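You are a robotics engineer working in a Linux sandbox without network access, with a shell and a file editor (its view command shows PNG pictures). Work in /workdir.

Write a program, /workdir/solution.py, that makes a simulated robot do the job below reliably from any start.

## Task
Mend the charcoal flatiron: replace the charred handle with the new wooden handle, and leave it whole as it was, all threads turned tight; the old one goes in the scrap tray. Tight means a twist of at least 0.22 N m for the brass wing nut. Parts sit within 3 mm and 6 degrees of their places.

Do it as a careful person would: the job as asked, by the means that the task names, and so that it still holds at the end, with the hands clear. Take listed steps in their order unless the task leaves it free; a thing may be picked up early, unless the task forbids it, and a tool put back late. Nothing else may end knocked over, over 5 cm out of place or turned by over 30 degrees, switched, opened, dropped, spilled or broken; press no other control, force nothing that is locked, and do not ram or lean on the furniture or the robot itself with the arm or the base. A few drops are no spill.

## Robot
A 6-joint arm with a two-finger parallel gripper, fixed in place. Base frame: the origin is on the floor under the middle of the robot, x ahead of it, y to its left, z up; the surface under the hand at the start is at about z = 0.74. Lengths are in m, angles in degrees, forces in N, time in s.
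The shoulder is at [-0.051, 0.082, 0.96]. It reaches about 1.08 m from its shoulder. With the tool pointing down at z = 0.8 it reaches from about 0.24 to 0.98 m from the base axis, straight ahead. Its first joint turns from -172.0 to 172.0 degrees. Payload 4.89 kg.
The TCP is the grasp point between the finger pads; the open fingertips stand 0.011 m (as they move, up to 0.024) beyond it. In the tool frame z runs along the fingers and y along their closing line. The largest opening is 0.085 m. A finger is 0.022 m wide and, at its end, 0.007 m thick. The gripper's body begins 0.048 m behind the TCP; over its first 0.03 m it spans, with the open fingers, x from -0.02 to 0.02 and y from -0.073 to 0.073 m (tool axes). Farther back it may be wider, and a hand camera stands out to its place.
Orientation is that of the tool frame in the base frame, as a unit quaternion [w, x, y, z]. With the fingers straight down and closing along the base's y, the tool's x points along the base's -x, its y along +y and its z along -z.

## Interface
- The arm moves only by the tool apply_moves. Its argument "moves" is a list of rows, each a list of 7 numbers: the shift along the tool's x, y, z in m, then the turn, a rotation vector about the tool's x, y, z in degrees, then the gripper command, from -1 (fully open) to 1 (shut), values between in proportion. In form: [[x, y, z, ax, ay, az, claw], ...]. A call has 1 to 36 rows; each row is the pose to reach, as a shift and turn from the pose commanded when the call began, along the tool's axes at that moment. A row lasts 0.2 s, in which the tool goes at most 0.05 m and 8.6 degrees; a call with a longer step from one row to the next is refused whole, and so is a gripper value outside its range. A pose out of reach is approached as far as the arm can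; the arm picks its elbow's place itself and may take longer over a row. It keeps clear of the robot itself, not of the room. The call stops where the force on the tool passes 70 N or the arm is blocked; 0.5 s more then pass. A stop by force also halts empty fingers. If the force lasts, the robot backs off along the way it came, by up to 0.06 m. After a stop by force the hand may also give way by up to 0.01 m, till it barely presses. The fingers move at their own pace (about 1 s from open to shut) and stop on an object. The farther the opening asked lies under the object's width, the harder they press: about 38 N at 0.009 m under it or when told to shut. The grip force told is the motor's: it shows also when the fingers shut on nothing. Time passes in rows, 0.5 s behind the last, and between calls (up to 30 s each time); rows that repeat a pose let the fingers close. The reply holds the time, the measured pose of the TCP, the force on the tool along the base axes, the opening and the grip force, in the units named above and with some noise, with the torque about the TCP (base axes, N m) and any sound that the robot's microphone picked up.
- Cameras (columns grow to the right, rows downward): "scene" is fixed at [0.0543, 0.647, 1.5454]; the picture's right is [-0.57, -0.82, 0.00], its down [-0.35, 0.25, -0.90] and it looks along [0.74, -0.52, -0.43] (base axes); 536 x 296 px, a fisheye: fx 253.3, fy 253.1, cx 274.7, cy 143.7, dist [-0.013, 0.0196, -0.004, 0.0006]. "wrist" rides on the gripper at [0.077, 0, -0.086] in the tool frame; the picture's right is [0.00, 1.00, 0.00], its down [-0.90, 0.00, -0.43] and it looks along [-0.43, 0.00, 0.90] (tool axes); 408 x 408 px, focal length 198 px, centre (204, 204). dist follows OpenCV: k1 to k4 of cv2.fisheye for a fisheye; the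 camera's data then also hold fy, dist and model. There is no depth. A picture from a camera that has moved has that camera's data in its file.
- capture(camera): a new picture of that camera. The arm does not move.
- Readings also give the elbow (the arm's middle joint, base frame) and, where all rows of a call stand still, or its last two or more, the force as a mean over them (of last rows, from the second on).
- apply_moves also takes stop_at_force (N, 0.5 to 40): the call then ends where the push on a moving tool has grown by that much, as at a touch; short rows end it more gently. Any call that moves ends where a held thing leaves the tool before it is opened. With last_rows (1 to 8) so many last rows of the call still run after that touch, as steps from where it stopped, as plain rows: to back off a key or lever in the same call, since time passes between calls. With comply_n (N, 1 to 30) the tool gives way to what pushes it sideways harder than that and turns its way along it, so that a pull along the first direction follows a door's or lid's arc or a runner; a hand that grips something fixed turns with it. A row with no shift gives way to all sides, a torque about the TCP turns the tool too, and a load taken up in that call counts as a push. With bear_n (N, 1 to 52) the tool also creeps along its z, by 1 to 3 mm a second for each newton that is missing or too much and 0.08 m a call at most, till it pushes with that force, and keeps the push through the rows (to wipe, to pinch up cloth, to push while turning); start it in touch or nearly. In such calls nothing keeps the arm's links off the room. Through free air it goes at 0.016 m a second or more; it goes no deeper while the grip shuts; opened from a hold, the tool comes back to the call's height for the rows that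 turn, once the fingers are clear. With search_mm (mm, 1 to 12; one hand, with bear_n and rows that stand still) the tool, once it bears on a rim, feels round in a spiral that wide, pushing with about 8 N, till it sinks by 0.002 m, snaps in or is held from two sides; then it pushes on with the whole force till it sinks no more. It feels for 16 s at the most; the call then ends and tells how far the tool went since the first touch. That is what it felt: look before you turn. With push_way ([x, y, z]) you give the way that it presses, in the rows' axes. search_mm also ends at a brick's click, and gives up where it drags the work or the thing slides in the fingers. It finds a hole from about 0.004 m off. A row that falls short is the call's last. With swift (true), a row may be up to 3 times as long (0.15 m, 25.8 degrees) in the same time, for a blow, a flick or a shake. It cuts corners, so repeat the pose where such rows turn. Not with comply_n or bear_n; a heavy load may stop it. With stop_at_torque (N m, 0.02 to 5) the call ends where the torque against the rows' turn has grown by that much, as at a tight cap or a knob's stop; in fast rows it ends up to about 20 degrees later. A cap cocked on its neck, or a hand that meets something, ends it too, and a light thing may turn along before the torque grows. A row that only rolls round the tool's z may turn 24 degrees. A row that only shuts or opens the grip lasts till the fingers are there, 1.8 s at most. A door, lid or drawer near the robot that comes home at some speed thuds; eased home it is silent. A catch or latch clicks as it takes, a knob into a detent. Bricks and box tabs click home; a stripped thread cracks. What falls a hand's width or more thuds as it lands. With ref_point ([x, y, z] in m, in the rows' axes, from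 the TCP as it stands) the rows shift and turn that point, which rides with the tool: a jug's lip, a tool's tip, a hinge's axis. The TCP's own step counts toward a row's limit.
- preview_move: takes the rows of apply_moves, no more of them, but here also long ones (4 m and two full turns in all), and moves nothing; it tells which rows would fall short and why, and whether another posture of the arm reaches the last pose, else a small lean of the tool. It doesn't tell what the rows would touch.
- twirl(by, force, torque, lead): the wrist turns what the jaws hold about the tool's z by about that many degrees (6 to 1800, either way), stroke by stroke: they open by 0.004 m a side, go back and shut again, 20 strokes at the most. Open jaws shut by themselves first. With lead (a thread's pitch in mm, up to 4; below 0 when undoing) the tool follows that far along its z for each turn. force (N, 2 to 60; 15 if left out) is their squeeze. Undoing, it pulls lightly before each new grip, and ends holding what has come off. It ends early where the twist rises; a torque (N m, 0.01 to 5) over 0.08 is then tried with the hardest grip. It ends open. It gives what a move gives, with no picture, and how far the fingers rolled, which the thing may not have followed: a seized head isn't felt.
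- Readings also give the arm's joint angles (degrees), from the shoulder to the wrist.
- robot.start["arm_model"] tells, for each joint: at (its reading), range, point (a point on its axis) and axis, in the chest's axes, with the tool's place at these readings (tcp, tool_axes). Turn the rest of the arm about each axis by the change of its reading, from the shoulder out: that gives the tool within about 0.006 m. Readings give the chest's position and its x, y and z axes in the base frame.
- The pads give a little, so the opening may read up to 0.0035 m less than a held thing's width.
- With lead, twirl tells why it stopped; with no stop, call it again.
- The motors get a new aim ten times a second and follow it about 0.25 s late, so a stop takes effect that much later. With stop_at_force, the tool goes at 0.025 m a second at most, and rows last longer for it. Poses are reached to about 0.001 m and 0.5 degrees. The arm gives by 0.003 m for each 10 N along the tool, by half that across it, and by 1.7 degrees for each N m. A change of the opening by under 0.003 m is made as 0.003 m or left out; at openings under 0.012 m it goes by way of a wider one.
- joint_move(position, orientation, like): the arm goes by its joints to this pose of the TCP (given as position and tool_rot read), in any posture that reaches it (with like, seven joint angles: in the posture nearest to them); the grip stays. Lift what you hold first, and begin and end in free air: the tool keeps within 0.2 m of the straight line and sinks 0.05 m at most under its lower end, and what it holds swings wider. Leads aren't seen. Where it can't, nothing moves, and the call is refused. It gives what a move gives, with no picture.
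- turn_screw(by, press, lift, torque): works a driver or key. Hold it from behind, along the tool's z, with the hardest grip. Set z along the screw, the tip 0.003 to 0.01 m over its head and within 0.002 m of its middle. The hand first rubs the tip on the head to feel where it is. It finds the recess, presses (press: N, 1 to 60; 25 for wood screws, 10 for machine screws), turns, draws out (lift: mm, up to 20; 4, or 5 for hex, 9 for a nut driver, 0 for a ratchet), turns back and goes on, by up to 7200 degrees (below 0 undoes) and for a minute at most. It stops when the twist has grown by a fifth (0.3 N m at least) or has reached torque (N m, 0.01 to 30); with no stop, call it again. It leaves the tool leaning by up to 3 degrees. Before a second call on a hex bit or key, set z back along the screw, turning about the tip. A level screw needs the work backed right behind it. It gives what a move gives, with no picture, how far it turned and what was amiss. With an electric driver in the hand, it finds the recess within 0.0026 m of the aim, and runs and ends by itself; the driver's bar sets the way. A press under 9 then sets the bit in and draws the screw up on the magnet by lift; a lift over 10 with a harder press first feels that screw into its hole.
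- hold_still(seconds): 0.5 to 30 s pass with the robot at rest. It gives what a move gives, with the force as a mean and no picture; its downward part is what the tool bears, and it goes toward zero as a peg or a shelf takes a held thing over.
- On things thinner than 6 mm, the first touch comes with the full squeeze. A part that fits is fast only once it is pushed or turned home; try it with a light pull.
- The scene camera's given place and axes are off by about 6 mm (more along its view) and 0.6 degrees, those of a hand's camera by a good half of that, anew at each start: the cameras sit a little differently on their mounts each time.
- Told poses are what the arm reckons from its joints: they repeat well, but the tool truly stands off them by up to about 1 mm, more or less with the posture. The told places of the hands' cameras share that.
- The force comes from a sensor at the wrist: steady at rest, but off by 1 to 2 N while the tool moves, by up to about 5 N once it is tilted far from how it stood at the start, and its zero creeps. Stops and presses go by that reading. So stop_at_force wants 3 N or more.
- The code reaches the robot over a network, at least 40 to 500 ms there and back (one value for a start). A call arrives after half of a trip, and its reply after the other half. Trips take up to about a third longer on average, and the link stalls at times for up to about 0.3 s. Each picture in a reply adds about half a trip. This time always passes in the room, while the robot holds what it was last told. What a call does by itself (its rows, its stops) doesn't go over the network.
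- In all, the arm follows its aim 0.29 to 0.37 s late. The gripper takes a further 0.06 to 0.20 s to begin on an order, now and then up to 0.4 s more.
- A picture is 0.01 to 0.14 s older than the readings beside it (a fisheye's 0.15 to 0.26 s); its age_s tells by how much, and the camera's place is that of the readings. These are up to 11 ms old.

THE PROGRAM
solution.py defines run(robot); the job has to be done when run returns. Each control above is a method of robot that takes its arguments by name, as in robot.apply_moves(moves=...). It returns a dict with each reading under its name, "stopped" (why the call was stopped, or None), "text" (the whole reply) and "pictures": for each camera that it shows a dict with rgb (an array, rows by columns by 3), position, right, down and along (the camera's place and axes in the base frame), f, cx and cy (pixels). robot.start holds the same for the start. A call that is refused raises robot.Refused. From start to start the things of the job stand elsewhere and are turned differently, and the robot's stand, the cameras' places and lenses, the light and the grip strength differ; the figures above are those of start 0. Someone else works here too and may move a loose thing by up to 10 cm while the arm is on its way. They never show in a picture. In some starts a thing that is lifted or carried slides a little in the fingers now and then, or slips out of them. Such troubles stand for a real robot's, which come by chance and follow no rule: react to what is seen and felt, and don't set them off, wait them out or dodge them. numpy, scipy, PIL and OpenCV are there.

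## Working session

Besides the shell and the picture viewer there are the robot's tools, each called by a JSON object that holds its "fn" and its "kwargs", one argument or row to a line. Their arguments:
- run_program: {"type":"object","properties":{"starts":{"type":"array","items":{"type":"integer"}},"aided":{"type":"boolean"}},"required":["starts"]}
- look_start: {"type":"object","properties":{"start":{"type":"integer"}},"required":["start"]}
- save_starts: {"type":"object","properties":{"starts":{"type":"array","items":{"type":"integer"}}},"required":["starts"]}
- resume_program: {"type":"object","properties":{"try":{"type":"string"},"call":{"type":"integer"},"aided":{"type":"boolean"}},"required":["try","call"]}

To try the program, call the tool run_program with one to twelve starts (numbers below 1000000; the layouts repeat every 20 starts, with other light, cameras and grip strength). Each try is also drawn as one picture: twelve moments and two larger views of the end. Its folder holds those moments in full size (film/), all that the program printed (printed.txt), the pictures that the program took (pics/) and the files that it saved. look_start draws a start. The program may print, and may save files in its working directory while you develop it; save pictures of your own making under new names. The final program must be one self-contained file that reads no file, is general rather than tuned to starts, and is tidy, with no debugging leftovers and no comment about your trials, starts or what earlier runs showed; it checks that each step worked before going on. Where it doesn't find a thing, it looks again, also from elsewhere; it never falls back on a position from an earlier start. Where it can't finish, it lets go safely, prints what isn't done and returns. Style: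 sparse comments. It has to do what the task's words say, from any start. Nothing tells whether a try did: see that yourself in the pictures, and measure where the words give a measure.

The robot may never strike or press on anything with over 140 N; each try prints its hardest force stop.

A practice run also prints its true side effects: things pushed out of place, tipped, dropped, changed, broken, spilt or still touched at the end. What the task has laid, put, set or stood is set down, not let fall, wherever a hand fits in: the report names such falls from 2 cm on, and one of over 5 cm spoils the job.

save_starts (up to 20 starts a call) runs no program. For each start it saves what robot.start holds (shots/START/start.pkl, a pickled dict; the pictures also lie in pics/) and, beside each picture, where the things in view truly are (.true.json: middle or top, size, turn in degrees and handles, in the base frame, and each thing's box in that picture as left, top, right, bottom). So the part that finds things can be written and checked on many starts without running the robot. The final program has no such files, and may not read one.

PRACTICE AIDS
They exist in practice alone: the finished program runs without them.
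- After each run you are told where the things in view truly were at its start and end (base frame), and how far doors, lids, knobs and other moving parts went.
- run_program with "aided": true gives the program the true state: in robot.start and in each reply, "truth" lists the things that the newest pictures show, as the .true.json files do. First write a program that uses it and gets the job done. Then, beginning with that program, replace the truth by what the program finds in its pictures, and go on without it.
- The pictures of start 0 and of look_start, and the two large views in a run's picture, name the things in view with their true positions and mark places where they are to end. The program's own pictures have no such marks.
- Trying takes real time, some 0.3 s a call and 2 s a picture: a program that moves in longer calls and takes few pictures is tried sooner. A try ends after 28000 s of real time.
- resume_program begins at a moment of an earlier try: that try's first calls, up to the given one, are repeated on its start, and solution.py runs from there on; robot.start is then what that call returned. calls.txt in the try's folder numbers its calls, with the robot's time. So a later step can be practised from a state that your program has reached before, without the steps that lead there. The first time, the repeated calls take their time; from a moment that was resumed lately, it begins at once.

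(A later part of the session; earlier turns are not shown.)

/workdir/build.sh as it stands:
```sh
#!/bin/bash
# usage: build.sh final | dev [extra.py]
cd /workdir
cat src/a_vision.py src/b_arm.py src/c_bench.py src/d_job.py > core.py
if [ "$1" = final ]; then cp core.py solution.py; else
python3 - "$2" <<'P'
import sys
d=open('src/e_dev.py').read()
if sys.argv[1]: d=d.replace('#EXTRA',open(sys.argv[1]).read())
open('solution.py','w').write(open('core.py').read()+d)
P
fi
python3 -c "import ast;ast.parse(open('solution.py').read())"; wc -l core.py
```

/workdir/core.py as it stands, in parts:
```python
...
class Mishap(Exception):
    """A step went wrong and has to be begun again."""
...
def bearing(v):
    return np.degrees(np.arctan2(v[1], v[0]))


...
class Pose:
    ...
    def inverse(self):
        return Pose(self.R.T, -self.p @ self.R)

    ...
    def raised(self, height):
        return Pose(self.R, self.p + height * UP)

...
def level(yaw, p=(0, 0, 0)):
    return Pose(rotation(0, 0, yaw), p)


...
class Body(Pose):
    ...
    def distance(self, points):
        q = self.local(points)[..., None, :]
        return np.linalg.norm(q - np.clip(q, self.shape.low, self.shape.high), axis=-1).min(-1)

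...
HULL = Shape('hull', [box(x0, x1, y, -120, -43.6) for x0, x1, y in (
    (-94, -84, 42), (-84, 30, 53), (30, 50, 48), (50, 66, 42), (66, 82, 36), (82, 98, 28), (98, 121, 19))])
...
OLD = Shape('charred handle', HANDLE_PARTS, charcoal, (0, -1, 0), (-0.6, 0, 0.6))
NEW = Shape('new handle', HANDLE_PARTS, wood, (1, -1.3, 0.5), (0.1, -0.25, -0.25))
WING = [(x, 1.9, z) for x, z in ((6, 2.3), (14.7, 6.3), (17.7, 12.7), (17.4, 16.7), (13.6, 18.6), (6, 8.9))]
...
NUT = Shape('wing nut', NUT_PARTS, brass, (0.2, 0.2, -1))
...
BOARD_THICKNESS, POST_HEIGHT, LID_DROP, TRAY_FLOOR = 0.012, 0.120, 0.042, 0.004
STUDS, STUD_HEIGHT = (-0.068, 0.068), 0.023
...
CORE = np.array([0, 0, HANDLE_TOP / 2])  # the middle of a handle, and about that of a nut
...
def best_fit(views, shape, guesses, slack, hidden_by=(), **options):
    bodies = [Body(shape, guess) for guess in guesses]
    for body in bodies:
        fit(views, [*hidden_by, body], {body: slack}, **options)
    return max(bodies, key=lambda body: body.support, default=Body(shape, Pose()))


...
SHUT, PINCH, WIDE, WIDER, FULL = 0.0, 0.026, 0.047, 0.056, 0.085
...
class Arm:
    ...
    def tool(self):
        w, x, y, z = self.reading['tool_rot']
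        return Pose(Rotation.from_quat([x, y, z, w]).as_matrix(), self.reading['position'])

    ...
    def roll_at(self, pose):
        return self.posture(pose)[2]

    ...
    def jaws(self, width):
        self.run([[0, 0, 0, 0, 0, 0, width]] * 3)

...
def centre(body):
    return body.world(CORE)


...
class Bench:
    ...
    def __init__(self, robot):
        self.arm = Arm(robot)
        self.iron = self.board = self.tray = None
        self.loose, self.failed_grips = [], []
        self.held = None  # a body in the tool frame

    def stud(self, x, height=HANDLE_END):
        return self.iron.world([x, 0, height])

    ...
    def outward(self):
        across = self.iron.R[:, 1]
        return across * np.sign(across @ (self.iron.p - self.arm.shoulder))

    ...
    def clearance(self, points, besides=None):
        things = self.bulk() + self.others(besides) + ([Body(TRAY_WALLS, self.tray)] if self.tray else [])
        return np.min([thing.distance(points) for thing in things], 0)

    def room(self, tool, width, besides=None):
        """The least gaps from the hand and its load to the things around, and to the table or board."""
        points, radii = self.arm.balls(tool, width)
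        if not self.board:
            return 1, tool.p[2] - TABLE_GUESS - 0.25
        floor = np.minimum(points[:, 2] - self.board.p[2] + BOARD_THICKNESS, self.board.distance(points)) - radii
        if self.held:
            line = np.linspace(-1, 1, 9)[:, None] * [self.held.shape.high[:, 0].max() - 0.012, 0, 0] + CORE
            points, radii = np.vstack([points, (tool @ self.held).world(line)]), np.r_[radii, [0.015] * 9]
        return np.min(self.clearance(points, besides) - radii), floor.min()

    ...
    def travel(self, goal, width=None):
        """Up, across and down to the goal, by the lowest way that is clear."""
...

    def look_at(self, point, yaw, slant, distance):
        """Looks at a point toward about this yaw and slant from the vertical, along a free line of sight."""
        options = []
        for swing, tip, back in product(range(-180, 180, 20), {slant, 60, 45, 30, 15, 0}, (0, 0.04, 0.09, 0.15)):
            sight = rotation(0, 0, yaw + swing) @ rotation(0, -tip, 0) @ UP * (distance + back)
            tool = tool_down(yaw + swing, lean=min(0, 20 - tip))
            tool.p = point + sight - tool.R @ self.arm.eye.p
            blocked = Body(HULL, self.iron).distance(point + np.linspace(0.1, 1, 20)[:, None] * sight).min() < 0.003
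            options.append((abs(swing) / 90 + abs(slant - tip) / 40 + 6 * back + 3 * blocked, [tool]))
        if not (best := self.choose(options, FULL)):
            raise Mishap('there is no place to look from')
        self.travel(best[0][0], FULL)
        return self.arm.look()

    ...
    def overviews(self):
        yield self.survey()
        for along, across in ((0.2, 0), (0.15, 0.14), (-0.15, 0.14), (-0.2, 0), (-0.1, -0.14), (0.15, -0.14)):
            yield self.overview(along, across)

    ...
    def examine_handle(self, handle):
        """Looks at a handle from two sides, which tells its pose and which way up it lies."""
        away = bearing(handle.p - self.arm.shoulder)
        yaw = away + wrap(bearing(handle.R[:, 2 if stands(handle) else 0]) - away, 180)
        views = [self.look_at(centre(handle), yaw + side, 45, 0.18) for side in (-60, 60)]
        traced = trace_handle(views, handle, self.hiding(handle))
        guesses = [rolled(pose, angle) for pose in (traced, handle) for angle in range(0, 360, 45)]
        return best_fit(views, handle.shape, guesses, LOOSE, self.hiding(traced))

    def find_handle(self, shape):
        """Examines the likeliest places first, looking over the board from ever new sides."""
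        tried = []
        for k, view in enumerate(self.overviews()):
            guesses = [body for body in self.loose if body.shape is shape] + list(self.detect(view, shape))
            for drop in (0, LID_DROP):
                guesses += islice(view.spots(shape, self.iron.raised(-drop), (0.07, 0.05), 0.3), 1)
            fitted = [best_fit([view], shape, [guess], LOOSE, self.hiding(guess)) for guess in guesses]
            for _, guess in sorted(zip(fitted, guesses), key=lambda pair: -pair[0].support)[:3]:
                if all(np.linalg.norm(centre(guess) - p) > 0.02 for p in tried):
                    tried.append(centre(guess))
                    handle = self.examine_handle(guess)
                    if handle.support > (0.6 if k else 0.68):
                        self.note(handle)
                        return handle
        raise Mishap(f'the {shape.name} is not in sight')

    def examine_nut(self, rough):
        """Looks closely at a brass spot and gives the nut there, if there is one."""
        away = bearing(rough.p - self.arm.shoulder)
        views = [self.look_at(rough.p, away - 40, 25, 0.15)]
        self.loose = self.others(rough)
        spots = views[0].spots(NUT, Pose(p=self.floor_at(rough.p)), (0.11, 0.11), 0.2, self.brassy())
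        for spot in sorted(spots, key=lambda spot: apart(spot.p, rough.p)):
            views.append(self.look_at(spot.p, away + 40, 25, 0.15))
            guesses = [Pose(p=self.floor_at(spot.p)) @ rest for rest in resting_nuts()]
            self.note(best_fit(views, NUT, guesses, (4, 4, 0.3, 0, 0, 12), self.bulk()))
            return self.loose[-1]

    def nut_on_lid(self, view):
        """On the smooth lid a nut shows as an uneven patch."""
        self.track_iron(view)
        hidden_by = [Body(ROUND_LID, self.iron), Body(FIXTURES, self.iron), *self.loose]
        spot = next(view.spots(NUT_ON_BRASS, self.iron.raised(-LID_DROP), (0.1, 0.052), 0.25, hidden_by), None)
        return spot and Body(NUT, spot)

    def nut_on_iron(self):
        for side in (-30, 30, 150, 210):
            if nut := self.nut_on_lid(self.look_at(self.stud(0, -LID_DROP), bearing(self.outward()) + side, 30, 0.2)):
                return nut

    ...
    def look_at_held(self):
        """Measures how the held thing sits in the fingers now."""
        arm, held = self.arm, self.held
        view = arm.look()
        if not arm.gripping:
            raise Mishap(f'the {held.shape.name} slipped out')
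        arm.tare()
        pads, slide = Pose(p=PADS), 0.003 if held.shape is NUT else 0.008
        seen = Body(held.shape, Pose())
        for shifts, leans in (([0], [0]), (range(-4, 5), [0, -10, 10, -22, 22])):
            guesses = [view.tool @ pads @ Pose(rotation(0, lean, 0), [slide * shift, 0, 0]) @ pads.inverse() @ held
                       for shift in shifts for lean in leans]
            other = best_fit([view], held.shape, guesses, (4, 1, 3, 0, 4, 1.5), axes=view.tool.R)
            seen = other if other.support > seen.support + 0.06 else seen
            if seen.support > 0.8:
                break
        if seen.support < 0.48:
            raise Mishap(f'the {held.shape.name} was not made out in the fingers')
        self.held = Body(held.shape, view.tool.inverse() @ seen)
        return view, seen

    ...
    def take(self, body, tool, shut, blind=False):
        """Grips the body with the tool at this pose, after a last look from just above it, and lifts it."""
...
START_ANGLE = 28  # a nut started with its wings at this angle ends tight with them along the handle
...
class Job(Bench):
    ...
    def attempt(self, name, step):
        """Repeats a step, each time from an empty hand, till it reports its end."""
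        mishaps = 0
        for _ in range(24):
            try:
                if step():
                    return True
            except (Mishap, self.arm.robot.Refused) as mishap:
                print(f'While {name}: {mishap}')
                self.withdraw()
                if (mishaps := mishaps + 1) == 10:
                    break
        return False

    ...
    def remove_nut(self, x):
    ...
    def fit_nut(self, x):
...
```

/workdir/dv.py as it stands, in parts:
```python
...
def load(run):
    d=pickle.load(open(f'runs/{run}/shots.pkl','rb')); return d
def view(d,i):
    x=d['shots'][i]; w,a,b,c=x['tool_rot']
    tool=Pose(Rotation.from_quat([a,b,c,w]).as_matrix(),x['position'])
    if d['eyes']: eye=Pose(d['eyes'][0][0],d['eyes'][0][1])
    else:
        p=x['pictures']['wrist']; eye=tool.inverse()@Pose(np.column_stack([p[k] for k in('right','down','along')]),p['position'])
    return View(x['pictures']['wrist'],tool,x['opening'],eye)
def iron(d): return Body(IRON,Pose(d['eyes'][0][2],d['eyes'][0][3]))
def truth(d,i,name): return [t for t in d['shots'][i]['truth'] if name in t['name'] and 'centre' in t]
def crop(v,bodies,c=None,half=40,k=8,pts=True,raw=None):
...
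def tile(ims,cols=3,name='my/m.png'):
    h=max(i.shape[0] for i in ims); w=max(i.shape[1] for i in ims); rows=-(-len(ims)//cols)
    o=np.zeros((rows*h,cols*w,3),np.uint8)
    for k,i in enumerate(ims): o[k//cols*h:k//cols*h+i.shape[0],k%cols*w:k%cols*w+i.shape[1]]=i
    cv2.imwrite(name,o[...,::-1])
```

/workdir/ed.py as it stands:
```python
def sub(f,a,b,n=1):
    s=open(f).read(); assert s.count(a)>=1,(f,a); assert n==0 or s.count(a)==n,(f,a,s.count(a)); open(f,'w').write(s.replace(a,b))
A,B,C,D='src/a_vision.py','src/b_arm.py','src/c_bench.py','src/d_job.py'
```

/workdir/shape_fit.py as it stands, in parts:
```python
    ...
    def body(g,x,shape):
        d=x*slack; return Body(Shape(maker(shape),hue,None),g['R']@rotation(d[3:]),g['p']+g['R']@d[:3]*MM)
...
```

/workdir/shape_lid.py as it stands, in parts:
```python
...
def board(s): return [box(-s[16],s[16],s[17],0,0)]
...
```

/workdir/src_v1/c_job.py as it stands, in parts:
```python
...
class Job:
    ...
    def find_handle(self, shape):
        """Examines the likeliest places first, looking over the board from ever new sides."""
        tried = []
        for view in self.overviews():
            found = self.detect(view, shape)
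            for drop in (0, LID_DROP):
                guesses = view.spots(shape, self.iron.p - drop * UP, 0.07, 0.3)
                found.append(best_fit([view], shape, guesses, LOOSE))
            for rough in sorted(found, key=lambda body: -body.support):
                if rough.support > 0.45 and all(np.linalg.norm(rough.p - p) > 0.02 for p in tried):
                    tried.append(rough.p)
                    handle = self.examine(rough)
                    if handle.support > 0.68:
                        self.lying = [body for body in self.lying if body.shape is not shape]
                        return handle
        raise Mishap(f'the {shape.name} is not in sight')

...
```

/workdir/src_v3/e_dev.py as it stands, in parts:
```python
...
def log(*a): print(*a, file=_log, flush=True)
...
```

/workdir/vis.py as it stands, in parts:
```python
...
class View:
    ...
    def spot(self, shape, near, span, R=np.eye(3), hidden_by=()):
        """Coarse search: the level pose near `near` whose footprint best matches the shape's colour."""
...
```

```bash
cd /workdir && cat > e3.py <<'E'
from ed import *
sub(A,"(1, -1.3, 0.5), (0.1, -0.25, -0.25))","(1, -1.3, 0.5), (0.1, -0.25, -0.25), (0.4, 0, -0.9))")
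sub(C,"""        floor = np.minimum(points[:, 2] - self.board.p[2] + BOARD_THICKNESS, self.board.distance(points)) - radii
""","""        to_board = self.board.distance(np.maximum(points, [-np.inf, -np.inf, self.board.p[2]]))
        floor = np.minimum(points[:, 2] - self.board.p[2] + BOARD_THICKNESS, to_board) - radii
""")
sub(C,"""        self.loose, self.failed_grips = [], []
""","""        self.loose, self.failed_grips, self.mishaps = [], [], 0
""")
sub(C,'''    def look_at(self, point, yaw, slant, distance):
        """Looks at a point toward about this yaw and slant from the vertical, along a free line of sight."""
        options = []
''','''    def look_at(self, body, yaw, slant, distance):
        """Looks toward about this yaw and slant, along a free line of sight; from other sides after a mishap."""
        point, yaw, options = centre(body), yaw + (0, 25, -25)[self.mishaps % 3], []
''')
sub(C,"""            blocked = Body(HULL, self.iron).distance(point + np.linspace(0.1, 1, 20)[:, None] * sight).min() < 0.003
""","""            blocked = self.clearance(point + np.linspace(0.1, 1, 20)[:, None] * sight, body).min() < 0.003
""")
sub(C,"self.look_at(centre(handle), yaw + side, 45, 0.18)","self.look_at(handle, yaw + side, 45, 0.18)")
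sub(C,"self.look_at(rough.p, away - 40","self.look_at(rough, away - 40")
sub(C,"self.look_at(spot.p, away + 40","self.look_at(spot, away + 40")
sub(C,"""        for side in (-30, 30, 150, 210):
            if nut := self.nut_on_lid(self.look_at(self.stud(0, -LID_DROP), bearing(self.outward()) + side, 30, 0.2)):
""","""        middle = Body(NUT, self.iron.raised(-LID_DROP))
        for side in (-30, 30, 150, 210):
            if nut := self.nut_on_lid(self.look_at(middle, bearing(self.outward()) + side, 35, 0.2)):
""")
sub(C,"""        for k, view in enumerate(self.overviews()):
            guesses = [body for body in self.loose if body.shape is shape]""","""        for view in self.overviews():
            guesses = [body for body in self.loose if body.shape is shape]""")
sub(C,"handle.support > (0.6 if k else 0.68)","handle.support > 0.6")
sub(D,"""        mishaps = 0
""","""        limit = self.mishaps + 10
""")
sub(D,"""                if (mishaps := mishaps + 1) == 10:
""","""                self.mishaps += 1
                if self.mishaps == limit:
""")
E
python3 e3.py && ./build.sh dev && cat > t_held.py <<'E'
from dv import *
import glob
H2=NEW.hues[:,:2].copy(); H3=NEW.hues.copy()
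for r in sorted(glob.glob('runs/019_*')):
    d=load(r[5:])
    for i,x in enumerate(d['shots']):
        if x['tag'].startswith('fit_new_handle') and ('look_at_held' in x['tag'] or '.take.' in x['tag']):
            v=view(d,i); t=truth(d,i,'new')[0]; o=[]
            for H in (H2,H3):
                NEW.hues=H; es=[]; rng=np.random.default_rng(0)
                for k in range(4):
                    g=level(t['yaw']+rng.normal(0,.5),np.array(t['centre'])-CORE+v.tool.R@(rng.normal(0,1,3)*[.002,.0005,.001]))
                    b=best_fit([v],NEW,[g],(4,1,3,0,4,1.5),axes=v.tool.R); es.append([*(v.tool.R.T@(centre(b)-t['centre'])*1000),b.support])
                o.append((np.mean(es,0).round(2).tolist(),np.std(es,0)[:3].max().round(2).item()))
            print(r[5:],i,x['tag'][15:30],*o)
E
python3 t_held.py
```

```text
1392 core.py
019_start40 27 take_handle.tak ([0.56, 0.51, -0.68, 0.95], 0.03) ([0.57, 0.47, -0.58, 0.95], 0.03)
019_start40 28 look_at_held.lo ([0.74, 0.53, 0.91, 0.97], 0.01) ([0.76, 0.53, 1.37, 0.96], 0.01)
019_start41 27 take_handle.tak ([0.5, -0.76, -1.49, 0.98], 0.03) ([0.5, -0.76, -1.49, 0.98], 0.03)
019_start41 28 look_at_held.lo ([0.82, -0.66, 0.66, 0.97], 0.01) ([0.85, -0.64, 1.2, 0.95], 0.01)
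019_start42 34 take_handle.tak ([0.08, -0.45, -1.53, 0.96], 0.03) ([0.11, -0.46, -1.38, 0.95], 0.03)
019_start42 35 look_at_held.lo ([0.11, -0.71, 1.04, 0.88], 1.01) ([1.18, -0.7, 1.29, 0.83], 0.95)
019_start43 34 take_handle.tak ([-0.05, 0.34, 0.1, 0.97], 0.02) ([-0.05, 0.37, -0.03, 0.96], 0.02)
019_start43 35 look_at_held.lo ([-0.09, -0.02, 0.82, 0.95], 0.01) ([-0.09, -0.03, 0.67, 0.92], 0.03)
019_start44 33 take_handle.tak ([0.18, -0.7, -0.34, 0.89], 0.02) ([0.17, -0.66, -0.28, 0.96], 0.03)
019_start44 34 look_at_held.lo ([-0.21, -0.66, 0.24, 0.97], 0.01) ([0.95, -0.65, 0.32, 0.89], 1.15)
019_start45 27 take_handle.tak ([0.41, -0.49, -2.59, 0.98], 0.03) ([0.41, -0.5, -2.57, 0.98], 0.03)
019_start45 28 look_at_held.lo ([0.35, -0.17, 0.16, 0.85], 0.03) ([0.36, -0.18, 0.27, 0.88], 0.03)
019_start47 31 take_handle.tak ([-0.29, 0.47, -2.02, 0.97], 0.03) ([-0.29, 0.47, -2.02, 0.97], 0.03)
019_start47 32 look_at_held.lo ([-0.08, 0.43, 0.35, 0.96], 0.01) ([-0.08, 0.42, 0.36, 0.96], 0.02)
019_start48 33 take_handle.tak ([-0.21, -0.04, -0.99, 0.93], 0.04) ([-0.2, -0.06, -1.01, 0.9], 0.05)
019_start48 34 look_at_held.lo ([0.1, 0.84, 1.84, 0.89], 0.02) ([0.12, 0.85, 2.23, 0.89], 0.03)
019_start49 64 take_handle.tak ([0.04, -0.99, -1.18, 0.96], 0.04) ([0.03, -0.99, -1.18, 0.96], 0.04)
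019_start49 65 look_at_held.lo ([1.05, -0.88, 1.21, 0.9], 0.02) ([1.02, -0.89, 0.57, 0.91], 0.02)
```

```bash
cd /workdir && cat > v3.py <<'E'
from dv import *
ims=[]
for r,i in (('019_start42',35),('019_start44',34)):
    d=load(r); v=view(d,i); t=truth(d,i,'new')[0]
    for dx in (-.003,.003):
        g=level(t['yaw'],np.array(t['centre'])-CORE+v.tool.R@[dx,0,0])
        b=best_fit([v],NEW,[g],(4,1,3,0,4,1.5),axes=v.tool.R); print(b.support,v.tool.R.T@(centre(b)-t['centre'])*1000)
        ims.append(crop(v,[b],c=(204,170),half=150,k=2))
tile(ims,2)
E
python3 v3.py
```

```text
0.9104477611940298 [-0.46016511 -0.68341983  1.58472574]
0.803921568627451 [ 1.72619291 -0.70794606  1.19735397]
0.966183574879227 [-0.20049604 -0.63891341  0.53475633]
0.8186046511627907 [ 2.10871948 -0.66200809  0.10803414]
```

View /workdir/my/m.png

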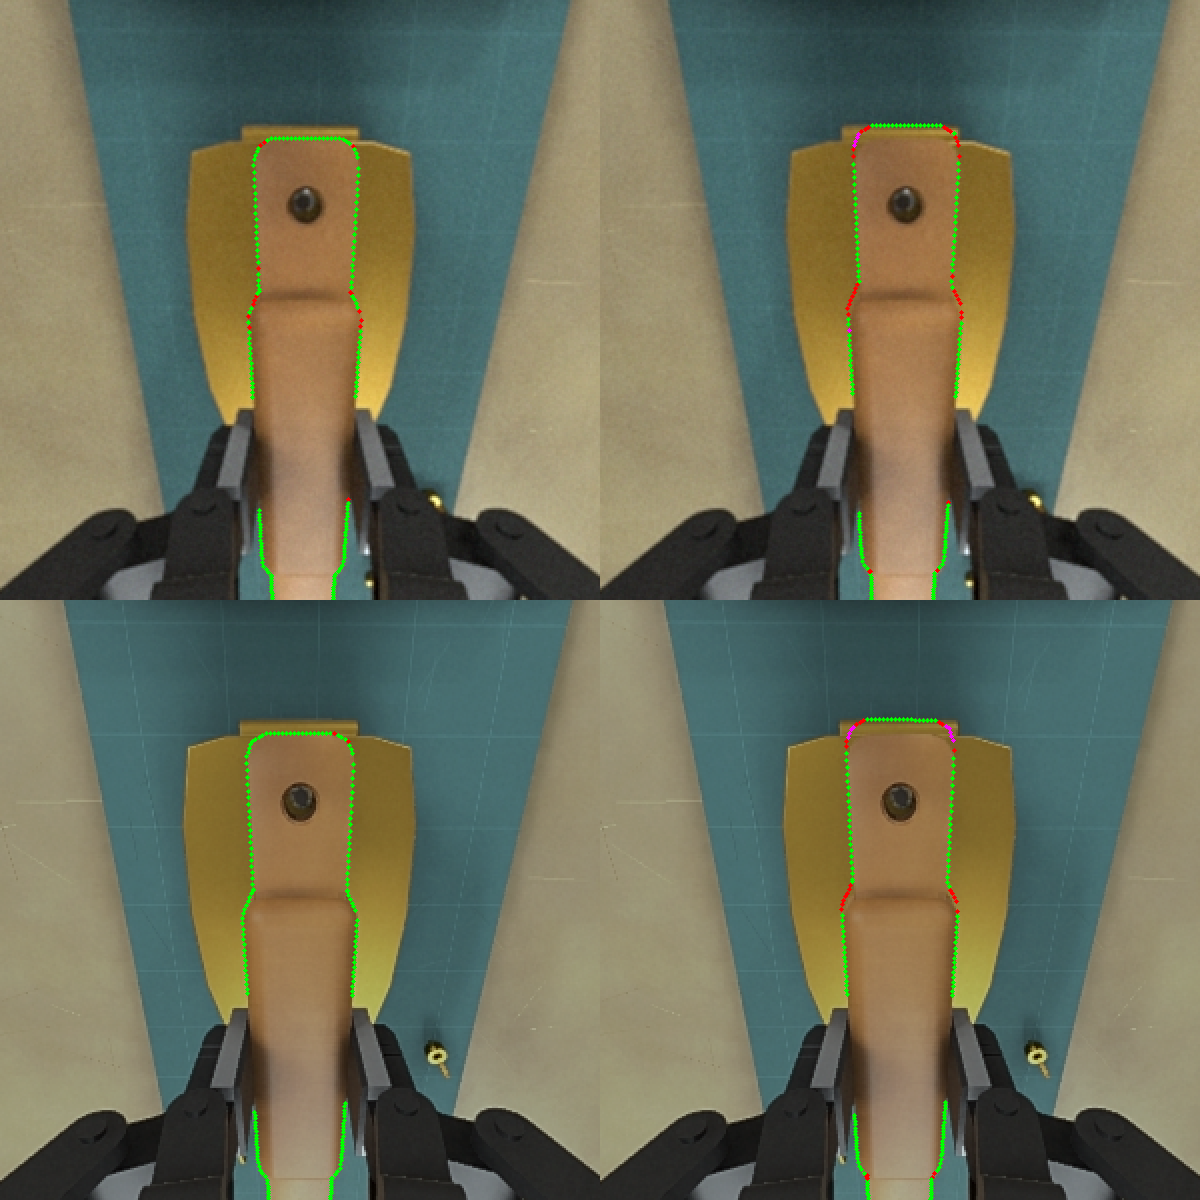

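```bash
cd /workdir && python3 - <<'E'
from ed import *
sub(C,"(([0], [0]), (range(-4, 5)","(([0, -0.4, 0.4], [0]), (range(-4, 5)")
E
./build.sh dev; sed -i 's/b=best_fit(\[v\],NEW,\[g\],/b=best_fit([v],NEW,[Pose(g.R,g.p+v.tool.R[:,0]*s) for s in (0,-.0032,.0032)],/; s/for k in range(4)/for k in range(6)/' t_held.py; python3 t_held.py | grep held
```

```text
1392 core.py
019_start40 28 look_at_held.lo ([0.74, 0.53, 0.91, 0.97], 0.01) ([0.76, 0.53, 1.37, 0.96], 0.01)
019_start41 28 look_at_held.lo ([0.82, -0.66, 0.66, 0.97], 0.01) ([0.85, -0.64, 1.2, 0.95], 0.01)
019_start42 35 look_at_held.lo ([-0.47, -0.71, 1.18, 0.92], 0.01) ([-0.1, -0.69, 1.52, 0.89], 0.82)
019_start43 35 look_at_held.lo ([-0.08, -0.02, 0.82, 0.95], 0.03) ([-0.09, -0.03, 0.65, 0.92], 0.03)
019_start44 34 look_at_held.lo ([-0.21, -0.66, 0.24, 0.97], 0.01) ([-0.2, -0.64, 0.54, 0.97], 0.01)
019_start45 28 look_at_held.lo ([0.35, -0.17, 0.18, 0.86], 0.03) ([0.36, -0.18, 0.3, 0.88], 0.03)
019_start47 32 look_at_held.lo ([-0.08, 0.43, 0.36, 0.96], 0.01) ([-0.08, 0.42, 0.36, 0.96], 0.02)
019_start48 34 look_at_held.lo ([0.09, 0.84, 1.77, 0.89], 0.06) ([0.12, 0.85, 2.24, 0.89], 0.02)
019_start49 65 look_at_held.lo ([1.05, -0.88, 1.22, 0.9], 0.02) ([1.02, -0.89, 0.57, 0.91], 0.03)
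```

```bash
cd /workdir && python3 - <<'E'
from ed import *
sub(A,"(0.4, 0, -0.9))","(0.3, -0.1, -0.6))")
E
./build.sh dev; (OMP_NUM_THREADS=1 python3 t_exam2.py a > a.txt & OMP_NUM_THREADS=1 python3 t_held.py | grep held | cut -c1-16,65-; wait); sed 's/np.float64//g' a.txt
```

```text
1392 core.py
019_start40 28 l([0.75, 0.52, 1.19, 0.97], 0.01)
019_start41 28 l ([0.84, -0.64, 0.98, 0.96], 0.06)
019_start42 35 l) ([-0.47, -0.69, 1.37, 0.91], 0.01)
019_start43 35 l) ([-0.09, -0.01, 0.76, 0.95], 0.02)
019_start44 34 l) ([-0.21, -0.65, 0.4, 0.97], 0.01)
019_start45 28 l ([0.36, -0.18, 0.27, 0.88], 0.03)
019_start47 32 l ([-0.08, 0.42, 0.36, 0.96], 0.01)
019_start48 34 l([0.11, 0.88, 2.12, 0.9], 0.03)
019_start49 65 l([1.05, -0.87, 1.22, 0.91], 0.02)
base n 110 trace med/90 [4.   8.82] support pct [0.77 0.86 0.9  0.94] cpu 0.5
    [('022_start62', 48, (5.0), (0.5), 3, (0.61)), ('022_start64', 36, (3.0), (5.3), 107, (0.73))]
```

```bash
cd /workdir && cat > x_stud.py <<'E'
def main(job):
    arm = job.arm
    seed = int(arm.robot.start['pictures']['wrist']['rgb'].sum()); rng = np.random.default_rng(seed)
    job.attempt('find', job.find_iron); job.attempt('cal', job.calibrate)
    x = STUDS[seed % 2]; job.attempt('rm', lambda: job.remove_nut(x)); print('stud', x)
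    orig = job.start_nut
    def start(x):
        if arm.reading['t'] > 700: return orig(x)
        q = np.array([rng.normal(0, .006), rng.normal(0, .004), rng.uniform(.008, .05)])
        tools = [level(job.iron.yaw + START_ANGLE + a, job.stud(x, STUD_HEIGHT) + q) @ job.held.inverse() for a in (0, 180)]
        job.travel(min(tools, key=lambda t: abs(arm.roll_at(t)))); job.held = None; arm.jaws(WIDE)
        log('==== DROP', np.round(q * 1000)); job.mishaps -= 1; raise Mishap(f"drop {arm.reading['t']:.0f}")
    job.start_nut = start
    print(job.attempt('fit', lambda: job.fit_nut(x)))
E
./build.sh dev x_stud.py
```

```text
1392 core.py
```

{"fn": "run_program", "kwargs": {
  "starts": [72,73,74,75,76,77,78,79,80,81],
  "aided": true
}}

```text
start 72: the program ran to its end; ended at 966 s after 494 calls; force stops 0; side effects: none; picture: runs/023_start72/film.png
truly, at the start (base frame, m): new wooden handle middle [0.189, 0.608, 0.762], turned -44.0 degrees; brass wing nut middle [0.408, 0.655, 0.897], turned 0.0 degrees; brass wing nut middle [0.544, 0.655, 0.897], turned 0.0 degrees; charred handle middle [0.476, 0.655, 0.882], turned 0.0 degrees; scrap top [0.705, 0.65, 0.756], turned 0.0 degrees
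truly, at the end (base frame, m): new wooden handle middle [0.189, 0.608, 0.762], turned -44.0 degrees; brass wing nut middle [0.406, 0.651, 0.897], turned -174.0 degrees; brass wing nut middle [0.542, 0.658, 0.897], turned 3.0 degrees; charred handle middle [0.474, 0.654, 0.882], turned 3.0 degrees; scrap top [0.705, 0.65, 0.756], turned 0.0 degrees; charcoal flatiron middle [0.461, 0.654, 0.823], turned 3.0 degrees; teal work board middle [0.47, 0.645, 0.746], turned 0.0 degrees; scrap tray middle [0.705, 0.65, 0.764], turned 0.0 degrees
stud 0.068
While fit: drop 221
While fit: drop 327
While fit: drop 437
While fit: drop 680
True
t 965.7

start 73: the program ran to its end; ended at 1205 s after 570 calls; force stops 0; side effects: none; picture: runs/023_start73/film.png
truly, at the start (base frame, m): new wooden handle middle [0.098, 0.683, 0.762], turned 28.0 degrees; brass wing nut middle [0.308, 0.655, 0.897], turned 0.0 degrees; brass wing nut middle [0.444, 0.655, 0.897], turned 0.0 degrees; charred handle middle [0.376, 0.655, 0.882], turned 0.0 degrees; scrap top [0.605, 0.65, 0.756], turned 0.0 degrees
truly, at the end (base frame, m): new wooden handle middle [0.098, 0.683, 0.762], turned 28.0 degrees; brass wing nut middle [0.309, 0.655, 0.897], turned 0.0 degrees; brass wing nut middle [0.445, 0.655, 0.897], turned 4.0 degrees; charred handle middle [0.377, 0.655, 0.882], turned 0.0 degrees; scrap top [0.605, 0.65, 0.756], turned 0.0 degrees; charcoal flatiron middle [0.363, 0.655, 0.823], turned 0.0 degrees; teal work board middle [0.37, 0.645, 0.746], turned 0.0 degrees; scrap tray middle [0.605, 0.65, 0.764], turned 0.0 degrees; small t-shirt middle [0.85, 0.688, 0.772], its own corners (two of the hem, then the upper outer ends) [[0.879,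 0.59, 0.746], [0.892, 0.679, 0.742], [0.922, 0.759, 0.743], [0.756, 0.653, 0.741]], the middle of its top edge [0.815, 0.787, 0.749], 23% lying open
stud -0.068
While fit: drop 239
While fit: drop 353
While fit: drop 636
While fit: stopped in row 12: the held thing left the tool; the commanded pose is now the measured one
While fit: the wing nut has moved
True
t 1204.4

start 74: the program ran to its end; ended at 1063 s after 499 calls; force stops 0; side effects: none; picture: runs/023_start74/film.png
truly, at the start (base frame, m): new wooden handle middle [0.103, 0.769, 0.762], turned 12.0 degrees; brass wing nut middle [0.308, 0.705, 0.897], turned 0.0 degrees; brass wing nut middle [0.444, 0.705, 0.897], turned 0.0 degrees; charred handle middle [0.376, 0.705, 0.882], turned 0.0 degrees; scrap top [0.605, 0.7, 0.756], turned 0.0 degrees; charcoal flatiron middle [0.363, 0.705, 0.823], turned 0.0 degrees
truly, at the end (base frame, m): new wooden handle middle [0.103, 0.769, 0.762], turned 12.0 degrees; brass wing nut middle [0.309, 0.705, 0.897], turned 0.0 degrees; brass wing nut middle [0.445, 0.705, 0.897], turned 4.0 degrees; charred handle middle [0.377, 0.705, 0.882], turned 0.0 degrees; scrap top [0.607, 0.7, 0.756], turned 0.0 degrees; charcoal flatiron middle [0.363, 0.705, 0.823], turned 0.0 degrees; teal work board middle [0.37, 0.695, 0.746], turned 0.0 degrees; scrap tray middle [0.607, 0.7, 0.764], turned 0.0 degrees; small t-shirt middle [0.85, 0.738, 0.772], its own corners (two of the hem, then the upper outer ends) [[0.879, 0.64, 0.746], [0.892, 0.729, 0.742], [0.922, 0.809, 0.743], [0.756, 0.703, 0.741]], the middle of its top edge [0.815, 0.837, 0.749], 23% lying open
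stud -0.068
While fit: drop 235
While fit: the held thing slipped out
While fit: the held thing slipped out
While fit: drop 531
While fit: drop 642
True
t 1063.1

start 75: the program ran to its end; ended at 908 s after 472 calls; force stops 0; side effects: none; picture: runs/023_start75/film.png
truly, at the start (base frame, m): new wooden handle middle [0.601, 0.046, 0.762], turned 112.0 degrees; brass wing nut middle [0.645, 0.208, 0.897], turned 90.0 degrees; charred handle middle [0.645, 0.276, 0.882], turned 90.0 degrees; scrap top [0.65, 0.505, 0.756], turned 90.0 degrees
truly, at the end (base frame, m): new wooden handle middle [0.601, 0.046, 0.762], turned 112.0 degrees; brass wing nut middle [0.665, 0.207, 0.897], turned 99.0 degrees; brass wing nut middle [0.645, 0.341, 0.897], turned -83.0 degrees; charred handle middle [0.655, 0.274, 0.882], turned 99.0 degrees; scrap top [0.65, 0.505, 0.756], turned 90.0 degrees; charcoal flatiron middle [0.657, 0.26, 0.823], turned 99.0 degrees; teal work board middle [0.655, 0.27, 0.746], turned 90.0 degrees; scrap tray middle [0.65, 0.505, 0.764], turned 90.0 degrees; small t-shirt middle [0.612, 0.75, 0.772], its own corners (two of the hem, then the upper outer ends) [[0.709, 0.779, 0.746], [0.621, 0.792, 0.742], [0.541, 0.822, 0.743], [0.647, 0.656, 0.741]], the middle of its top edge [0.512, 0.715, 0.749], 23% lying open
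stud -0.068
While fit: drop 238
While fit: drop 411
While fit: stopped in row 16: the held thing left the tool; the commanded pose is now the measured one
While fit: stopped in row 16: the held thing left the tool; the commanded pose is now the measured one
While fit: stopped in row 16: the held thing left the tool; the commanded pose is now the measured one
While fit: stopped in row 16: the held thing left the tool; the commanded pose is now the measured one
While fit: the wing nut was not made out on its stud
True
t 907.4

start 76: the program ran to its end; ended at 857 s after 397 calls; force stops 0; side effects: none; picture: runs/023_start76/film.png
truly, at the start (base frame, m): new wooden handle middle [0.687, 0.066, 0.762], turned 115.0 degrees; brass wing nut middle [0.645, 0.308, 0.897], turned 90.0 degrees; brass wing nut middle [0.645, 0.444, 0.897], turned 90.0 degrees; charred handle middle [0.645, 0.376, 0.882], turned 90.0 degrees; scrap top [0.65, 0.605, 0.756], turned 90.0 degrees; charcoal flatiron middle [0.645, 0.362, 0.823], turned 90.0 degrees
truly, at the end (base frame, m): new wooden handle middle [0.687, 0.066, 0.762], turned 115.0 degrees; brass wing nut middle [0.645, 0.308, 0.897], turned 92.0 degrees; charred handle middle [0.645, 0.376, 0.882], turned 90.0 degrees; scrap top [0.65, 0.605, 0.756], turned 90.0 degrees; charcoal flatiron middle [0.645, 0.363, 0.823], turned 90.0 degrees; teal work board middle [0.655, 0.37, 0.746], turned 90.0 degrees; scrap tray middle [0.65, 0.605, 0.764], turned 90.0 degrees
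stud 0.068
While fit: drop 231
While fit: drop 414
While fit: drop 626
True
t 856.6

start 77: the program ran to its end; ended at 843 s after 430 calls; force stops 0; side effects: none; picture: runs/023_start77/film.png
truly, at the start (base frame, m): new wooden handle middle [0.037, 0.662, 0.762], turned 102.0 degrees; brass wing nut middle [0.208, 0.705, 0.897], turned 0.0 degrees; brass wing nut middle [0.344, 0.705, 0.897], turned 0.0 degrees; charred handle middle [0.276, 0.705, 0.882], turned 0.0 degrees; scrap top [0.505, 0.7, 0.756], turned 0.0 degrees
truly, at the end (base frame, m): new wooden handle middle [0.037, 0.663, 0.762], turned 102.0 degrees; brass wing nut middle [0.233, 0.714, 0.897], turned -6.0 degrees; brass wing nut middle [0.397, 0.69, 0.76], turned 82.0 degrees; charred handle middle [0.3, 0.706, 0.882], turned -7.0 degrees; charcoal flatiron middle [0.287, 0.708, 0.823], turned -7.0 degrees; teal work board middle [0.27, 0.695, 0.746], turned 0.0 degrees; scrap tray middle [0.505, 0.7, 0.764], turned 0.0 degrees
stud -0.068
While fit: drop 242
While fit: stopped in row 16: the held thing left the tool; the commanded pose is now the measured one
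While fit: drop 399
While fit: stopped in row 4: the force on the tool changed by as much as was asked; the commanded pose now lies on the row's line, as far along as the tool got
While fit: stopped in row 4: the force on the tool changed by as much as was asked; the commanded pose now lies on the row's line, as far along as the tool got
While fit: the fingers do not fit round the wing nut
While fit: stopped in row 4: the force on the tool changed by as much as was asked; the commanded pose now lies on the row's line, as far along as the tool got
While fit: the fingers do not fit round the wing nut
While fit: stopped in row 4: the force on the tool changed by as much as was asked; the commanded pose now lies on the row's line, as far along as the tool got
While fit: stopped in row 4: the force on the tool changed by as much as was asked; the commanded pose now lies on the row's line, as far along as the tool got
While fit: stopped in row 3: the force on the tool changed by as much as was asked; the commanded pose now lies on the row's line, as far along as the tool got
While fit: stopped in row 4: the force on the tool changed by as much as was asked; the commanded pose now lies on the row's line, as far along as the tool got
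False
t 842.7

start 78: the program ran to its end; ended at 1473 s after 965 calls; force stops 0; side effects: none; picture: runs/023_start78/film.png
truly, at the start (base frame, m): new wooden handle middle [0.212, 0.681, 0.762], turned 124.0 degrees; charred handle middle [0.476, 0.705, 0.882], turned 0.0 degrees; scrap top [0.705, 0.7, 0.756], turned 0.0 degrees
truly, at the end (base frame, m): brass wing nut middle [0.408, 0.705, 0.897], turned 0.0 degrees; brass wing nut middle [0.538, 0.714, 0.9], turned 37.0 degrees; charred handle middle [0.476, 0.705, 0.882], turned 0.0 degrees; scrap top [0.705, 0.7, 0.756], turned 0.0 degrees; charcoal flatiron middle [0.463, 0.705, 0.823], turned 0.0 degrees; teal work board middle [0.47, 0.695, 0.746], turned 0.0 degrees; scrap tray middle [0.705, 0.7, 0.764], turned 0.0 degrees
stud -0.068
While fit: drop 248
While fit: no loose wing nut is in sight
While fit: no loose wing nut is in sight
While fit: no loose wing nut is in sight
While fit: no loose wing nut is in sight
While fit: no loose wing nut is in sight
While fit: no loose wing nut is in sight
While fit: no loose wing nut is in sight
While fit: no loose wing nut is in sight
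While fit: no loose wing nut is in sight
While fit: no loose wing nut is in sight
False
t 1473.1

start 79: the program ran to its end; ended at 1154 s after 594 calls; force stops 0; side effects: none; picture: runs/023_start79/film.png
truly, at the start (base frame, m): new wooden handle middle [0.108, 0.741, 0.762], turned -53.0 degrees; brass wing nut middle [0.308, 0.705, 0.897], turned 0.0 degrees; charred handle middle [0.376, 0.705, 0.882], turned 0.0 degrees; scrap top [0.605, 0.7, 0.756], turned 0.0 degrees; charcoal flatiron middle [0.363, 0.705, 0.823], turned 0.0 degrees; teal work board middle [0.37, 0.695, 0.746], turned 0.0 degrees
truly, at the end (base frame, m): new wooden handle middle [0.108, 0.741, 0.762], turned -53.0 degrees; brass wing nut middle [0.308, 0.705, 0.897], turned 3.0 degrees; brass wing nut middle [0.444, 0.705, 0.897], turned 0.0 degrees; charred handle middle [0.376, 0.705, 0.882], turned 0.0 degrees; scrap top [0.605, 0.7, 0.756], turned 0.0 degrees; charcoal flatiron middle [0.363, 0.705, 0.823], turned 0.0 degrees; teal work board middle [0.37, 0.695, 0.746], turned 0.0 degrees; scrap tray middle [0.605, 0.7, 0.764], turned 0.0 degrees
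stud 0.068
While fit: drop 226
While fit: drop 314
While fit: drop 604
While fit: drop 691
While fit: stopped in row 5: the held thing left the tool; the commanded pose is now the measured one
While fit: the wing nut was not made out on its stud
True
t 1153.8

start 80: the program ran to its end; ended at 1007 s after 504 calls; force stops 0; side effects: none; picture: runs/023_start80/film.png
truly, at the start (base frame, m): new wooden handle middle [0.13, 0.685, 0.762], turned 159.0 degrees; brass wing nut middle [0.358, 0.655, 0.897], turned 0.0 degrees; brass wing nut middle [0.494, 0.655, 0.897], turned 0.0 degrees; charred handle middle [0.426, 0.655, 0.882], turned 0.0 degrees; scrap top [0.655, 0.65, 0.756], turned 0.0 degrees
truly, at the end (base frame, m): new wooden handle middle [0.13, 0.685, 0.762], turned 159.0 degrees; brass wing nut middle [0.358, 0.642, 0.897], turned 31.0 degrees; brass wing nut middle [0.479, 0.704, 0.897], turned 27.0 degrees; charred handle middle [0.418, 0.673, 0.882], turned 27.0 degrees; scrap top [0.655, 0.65, 0.756], turned 0.0 degrees; charcoal flatiron middle [0.406, 0.667, 0.823], turned 27.0 degrees; teal work board middle [0.42, 0.645, 0.746], turned 0.0 degrees; scrap tray middle [0.655, 0.65, 0.764], turned 0.0 degrees; red work board middle [0.27, 0.555, 0.551], turned 0.0 degrees
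stud 0.068
While fit: drop 229
While fit: drop 396
While fit: stopped in row 16: the held thing left the tool; the commanded pose is now the measured one
While fit: drop 541
While fit: the fingers missed the wing nut
While fit: drop 703
While fit: the flatiron has moved
While fit: the flatiron was not in its place
While fit: stopped in row 16: the held thing left the tool; the commanded pose is now the measured one
True
t 1007.0

start 81: the program ran to its end; ended at 665 s after 383 calls; force stops 0; side effects: none; picture: runs/023_start81/film.png
truly, at the start (base frame, m): new wooden handle middle [0.143, -0.736, 0.762], turned -45.0 degrees; brass wing nut middle [0.308, -0.645, 0.897], turned 0.0 degrees; charred handle middle [0.376, -0.645, 0.882], turned 0.0 degrees; scrap top [0.605, -0.65, 0.756], turned 0.0 degrees
truly, at the end (base frame, m): new wooden handle middle [0.143, -0.736, 0.762], turned -45.0 degrees; brass wing nut middle [0.309, -0.645, 0.897], turned 0.0 degrees; brass wing nut middle [0.445, -0.645, 0.897], turned 2.0 degrees; charred handle middle [0.377, -0.645, 0.882], turned 0.0 degrees; scrap top [0.605, -0.65, 0.756], turned 0.0 degrees; charcoal flatiron middle [0.363, -0.645, 0.823], turned 0.0 degrees; teal work board middle [0.37, -0.655, 0.746], turned 0.0 degrees; scrap tray middle [0.605, -0.65, 0.764], turned 0.0 degrees; small t-shirt middle [0.85, -0.612, 0.772], its own corners (two of the hem, then the upper outer ends) [[0.879, -0.71, 0.746], [0.892, -0.621, 0.742], [0.922, -0.541, 0.743], [0.756, -0.647, 0.741]], the middle of its top edge [0.815, -0.513, 0.749], 23% lying open
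stud -0.068
While fit: drop 228
While fit: drop 385
True
t 664.6
```

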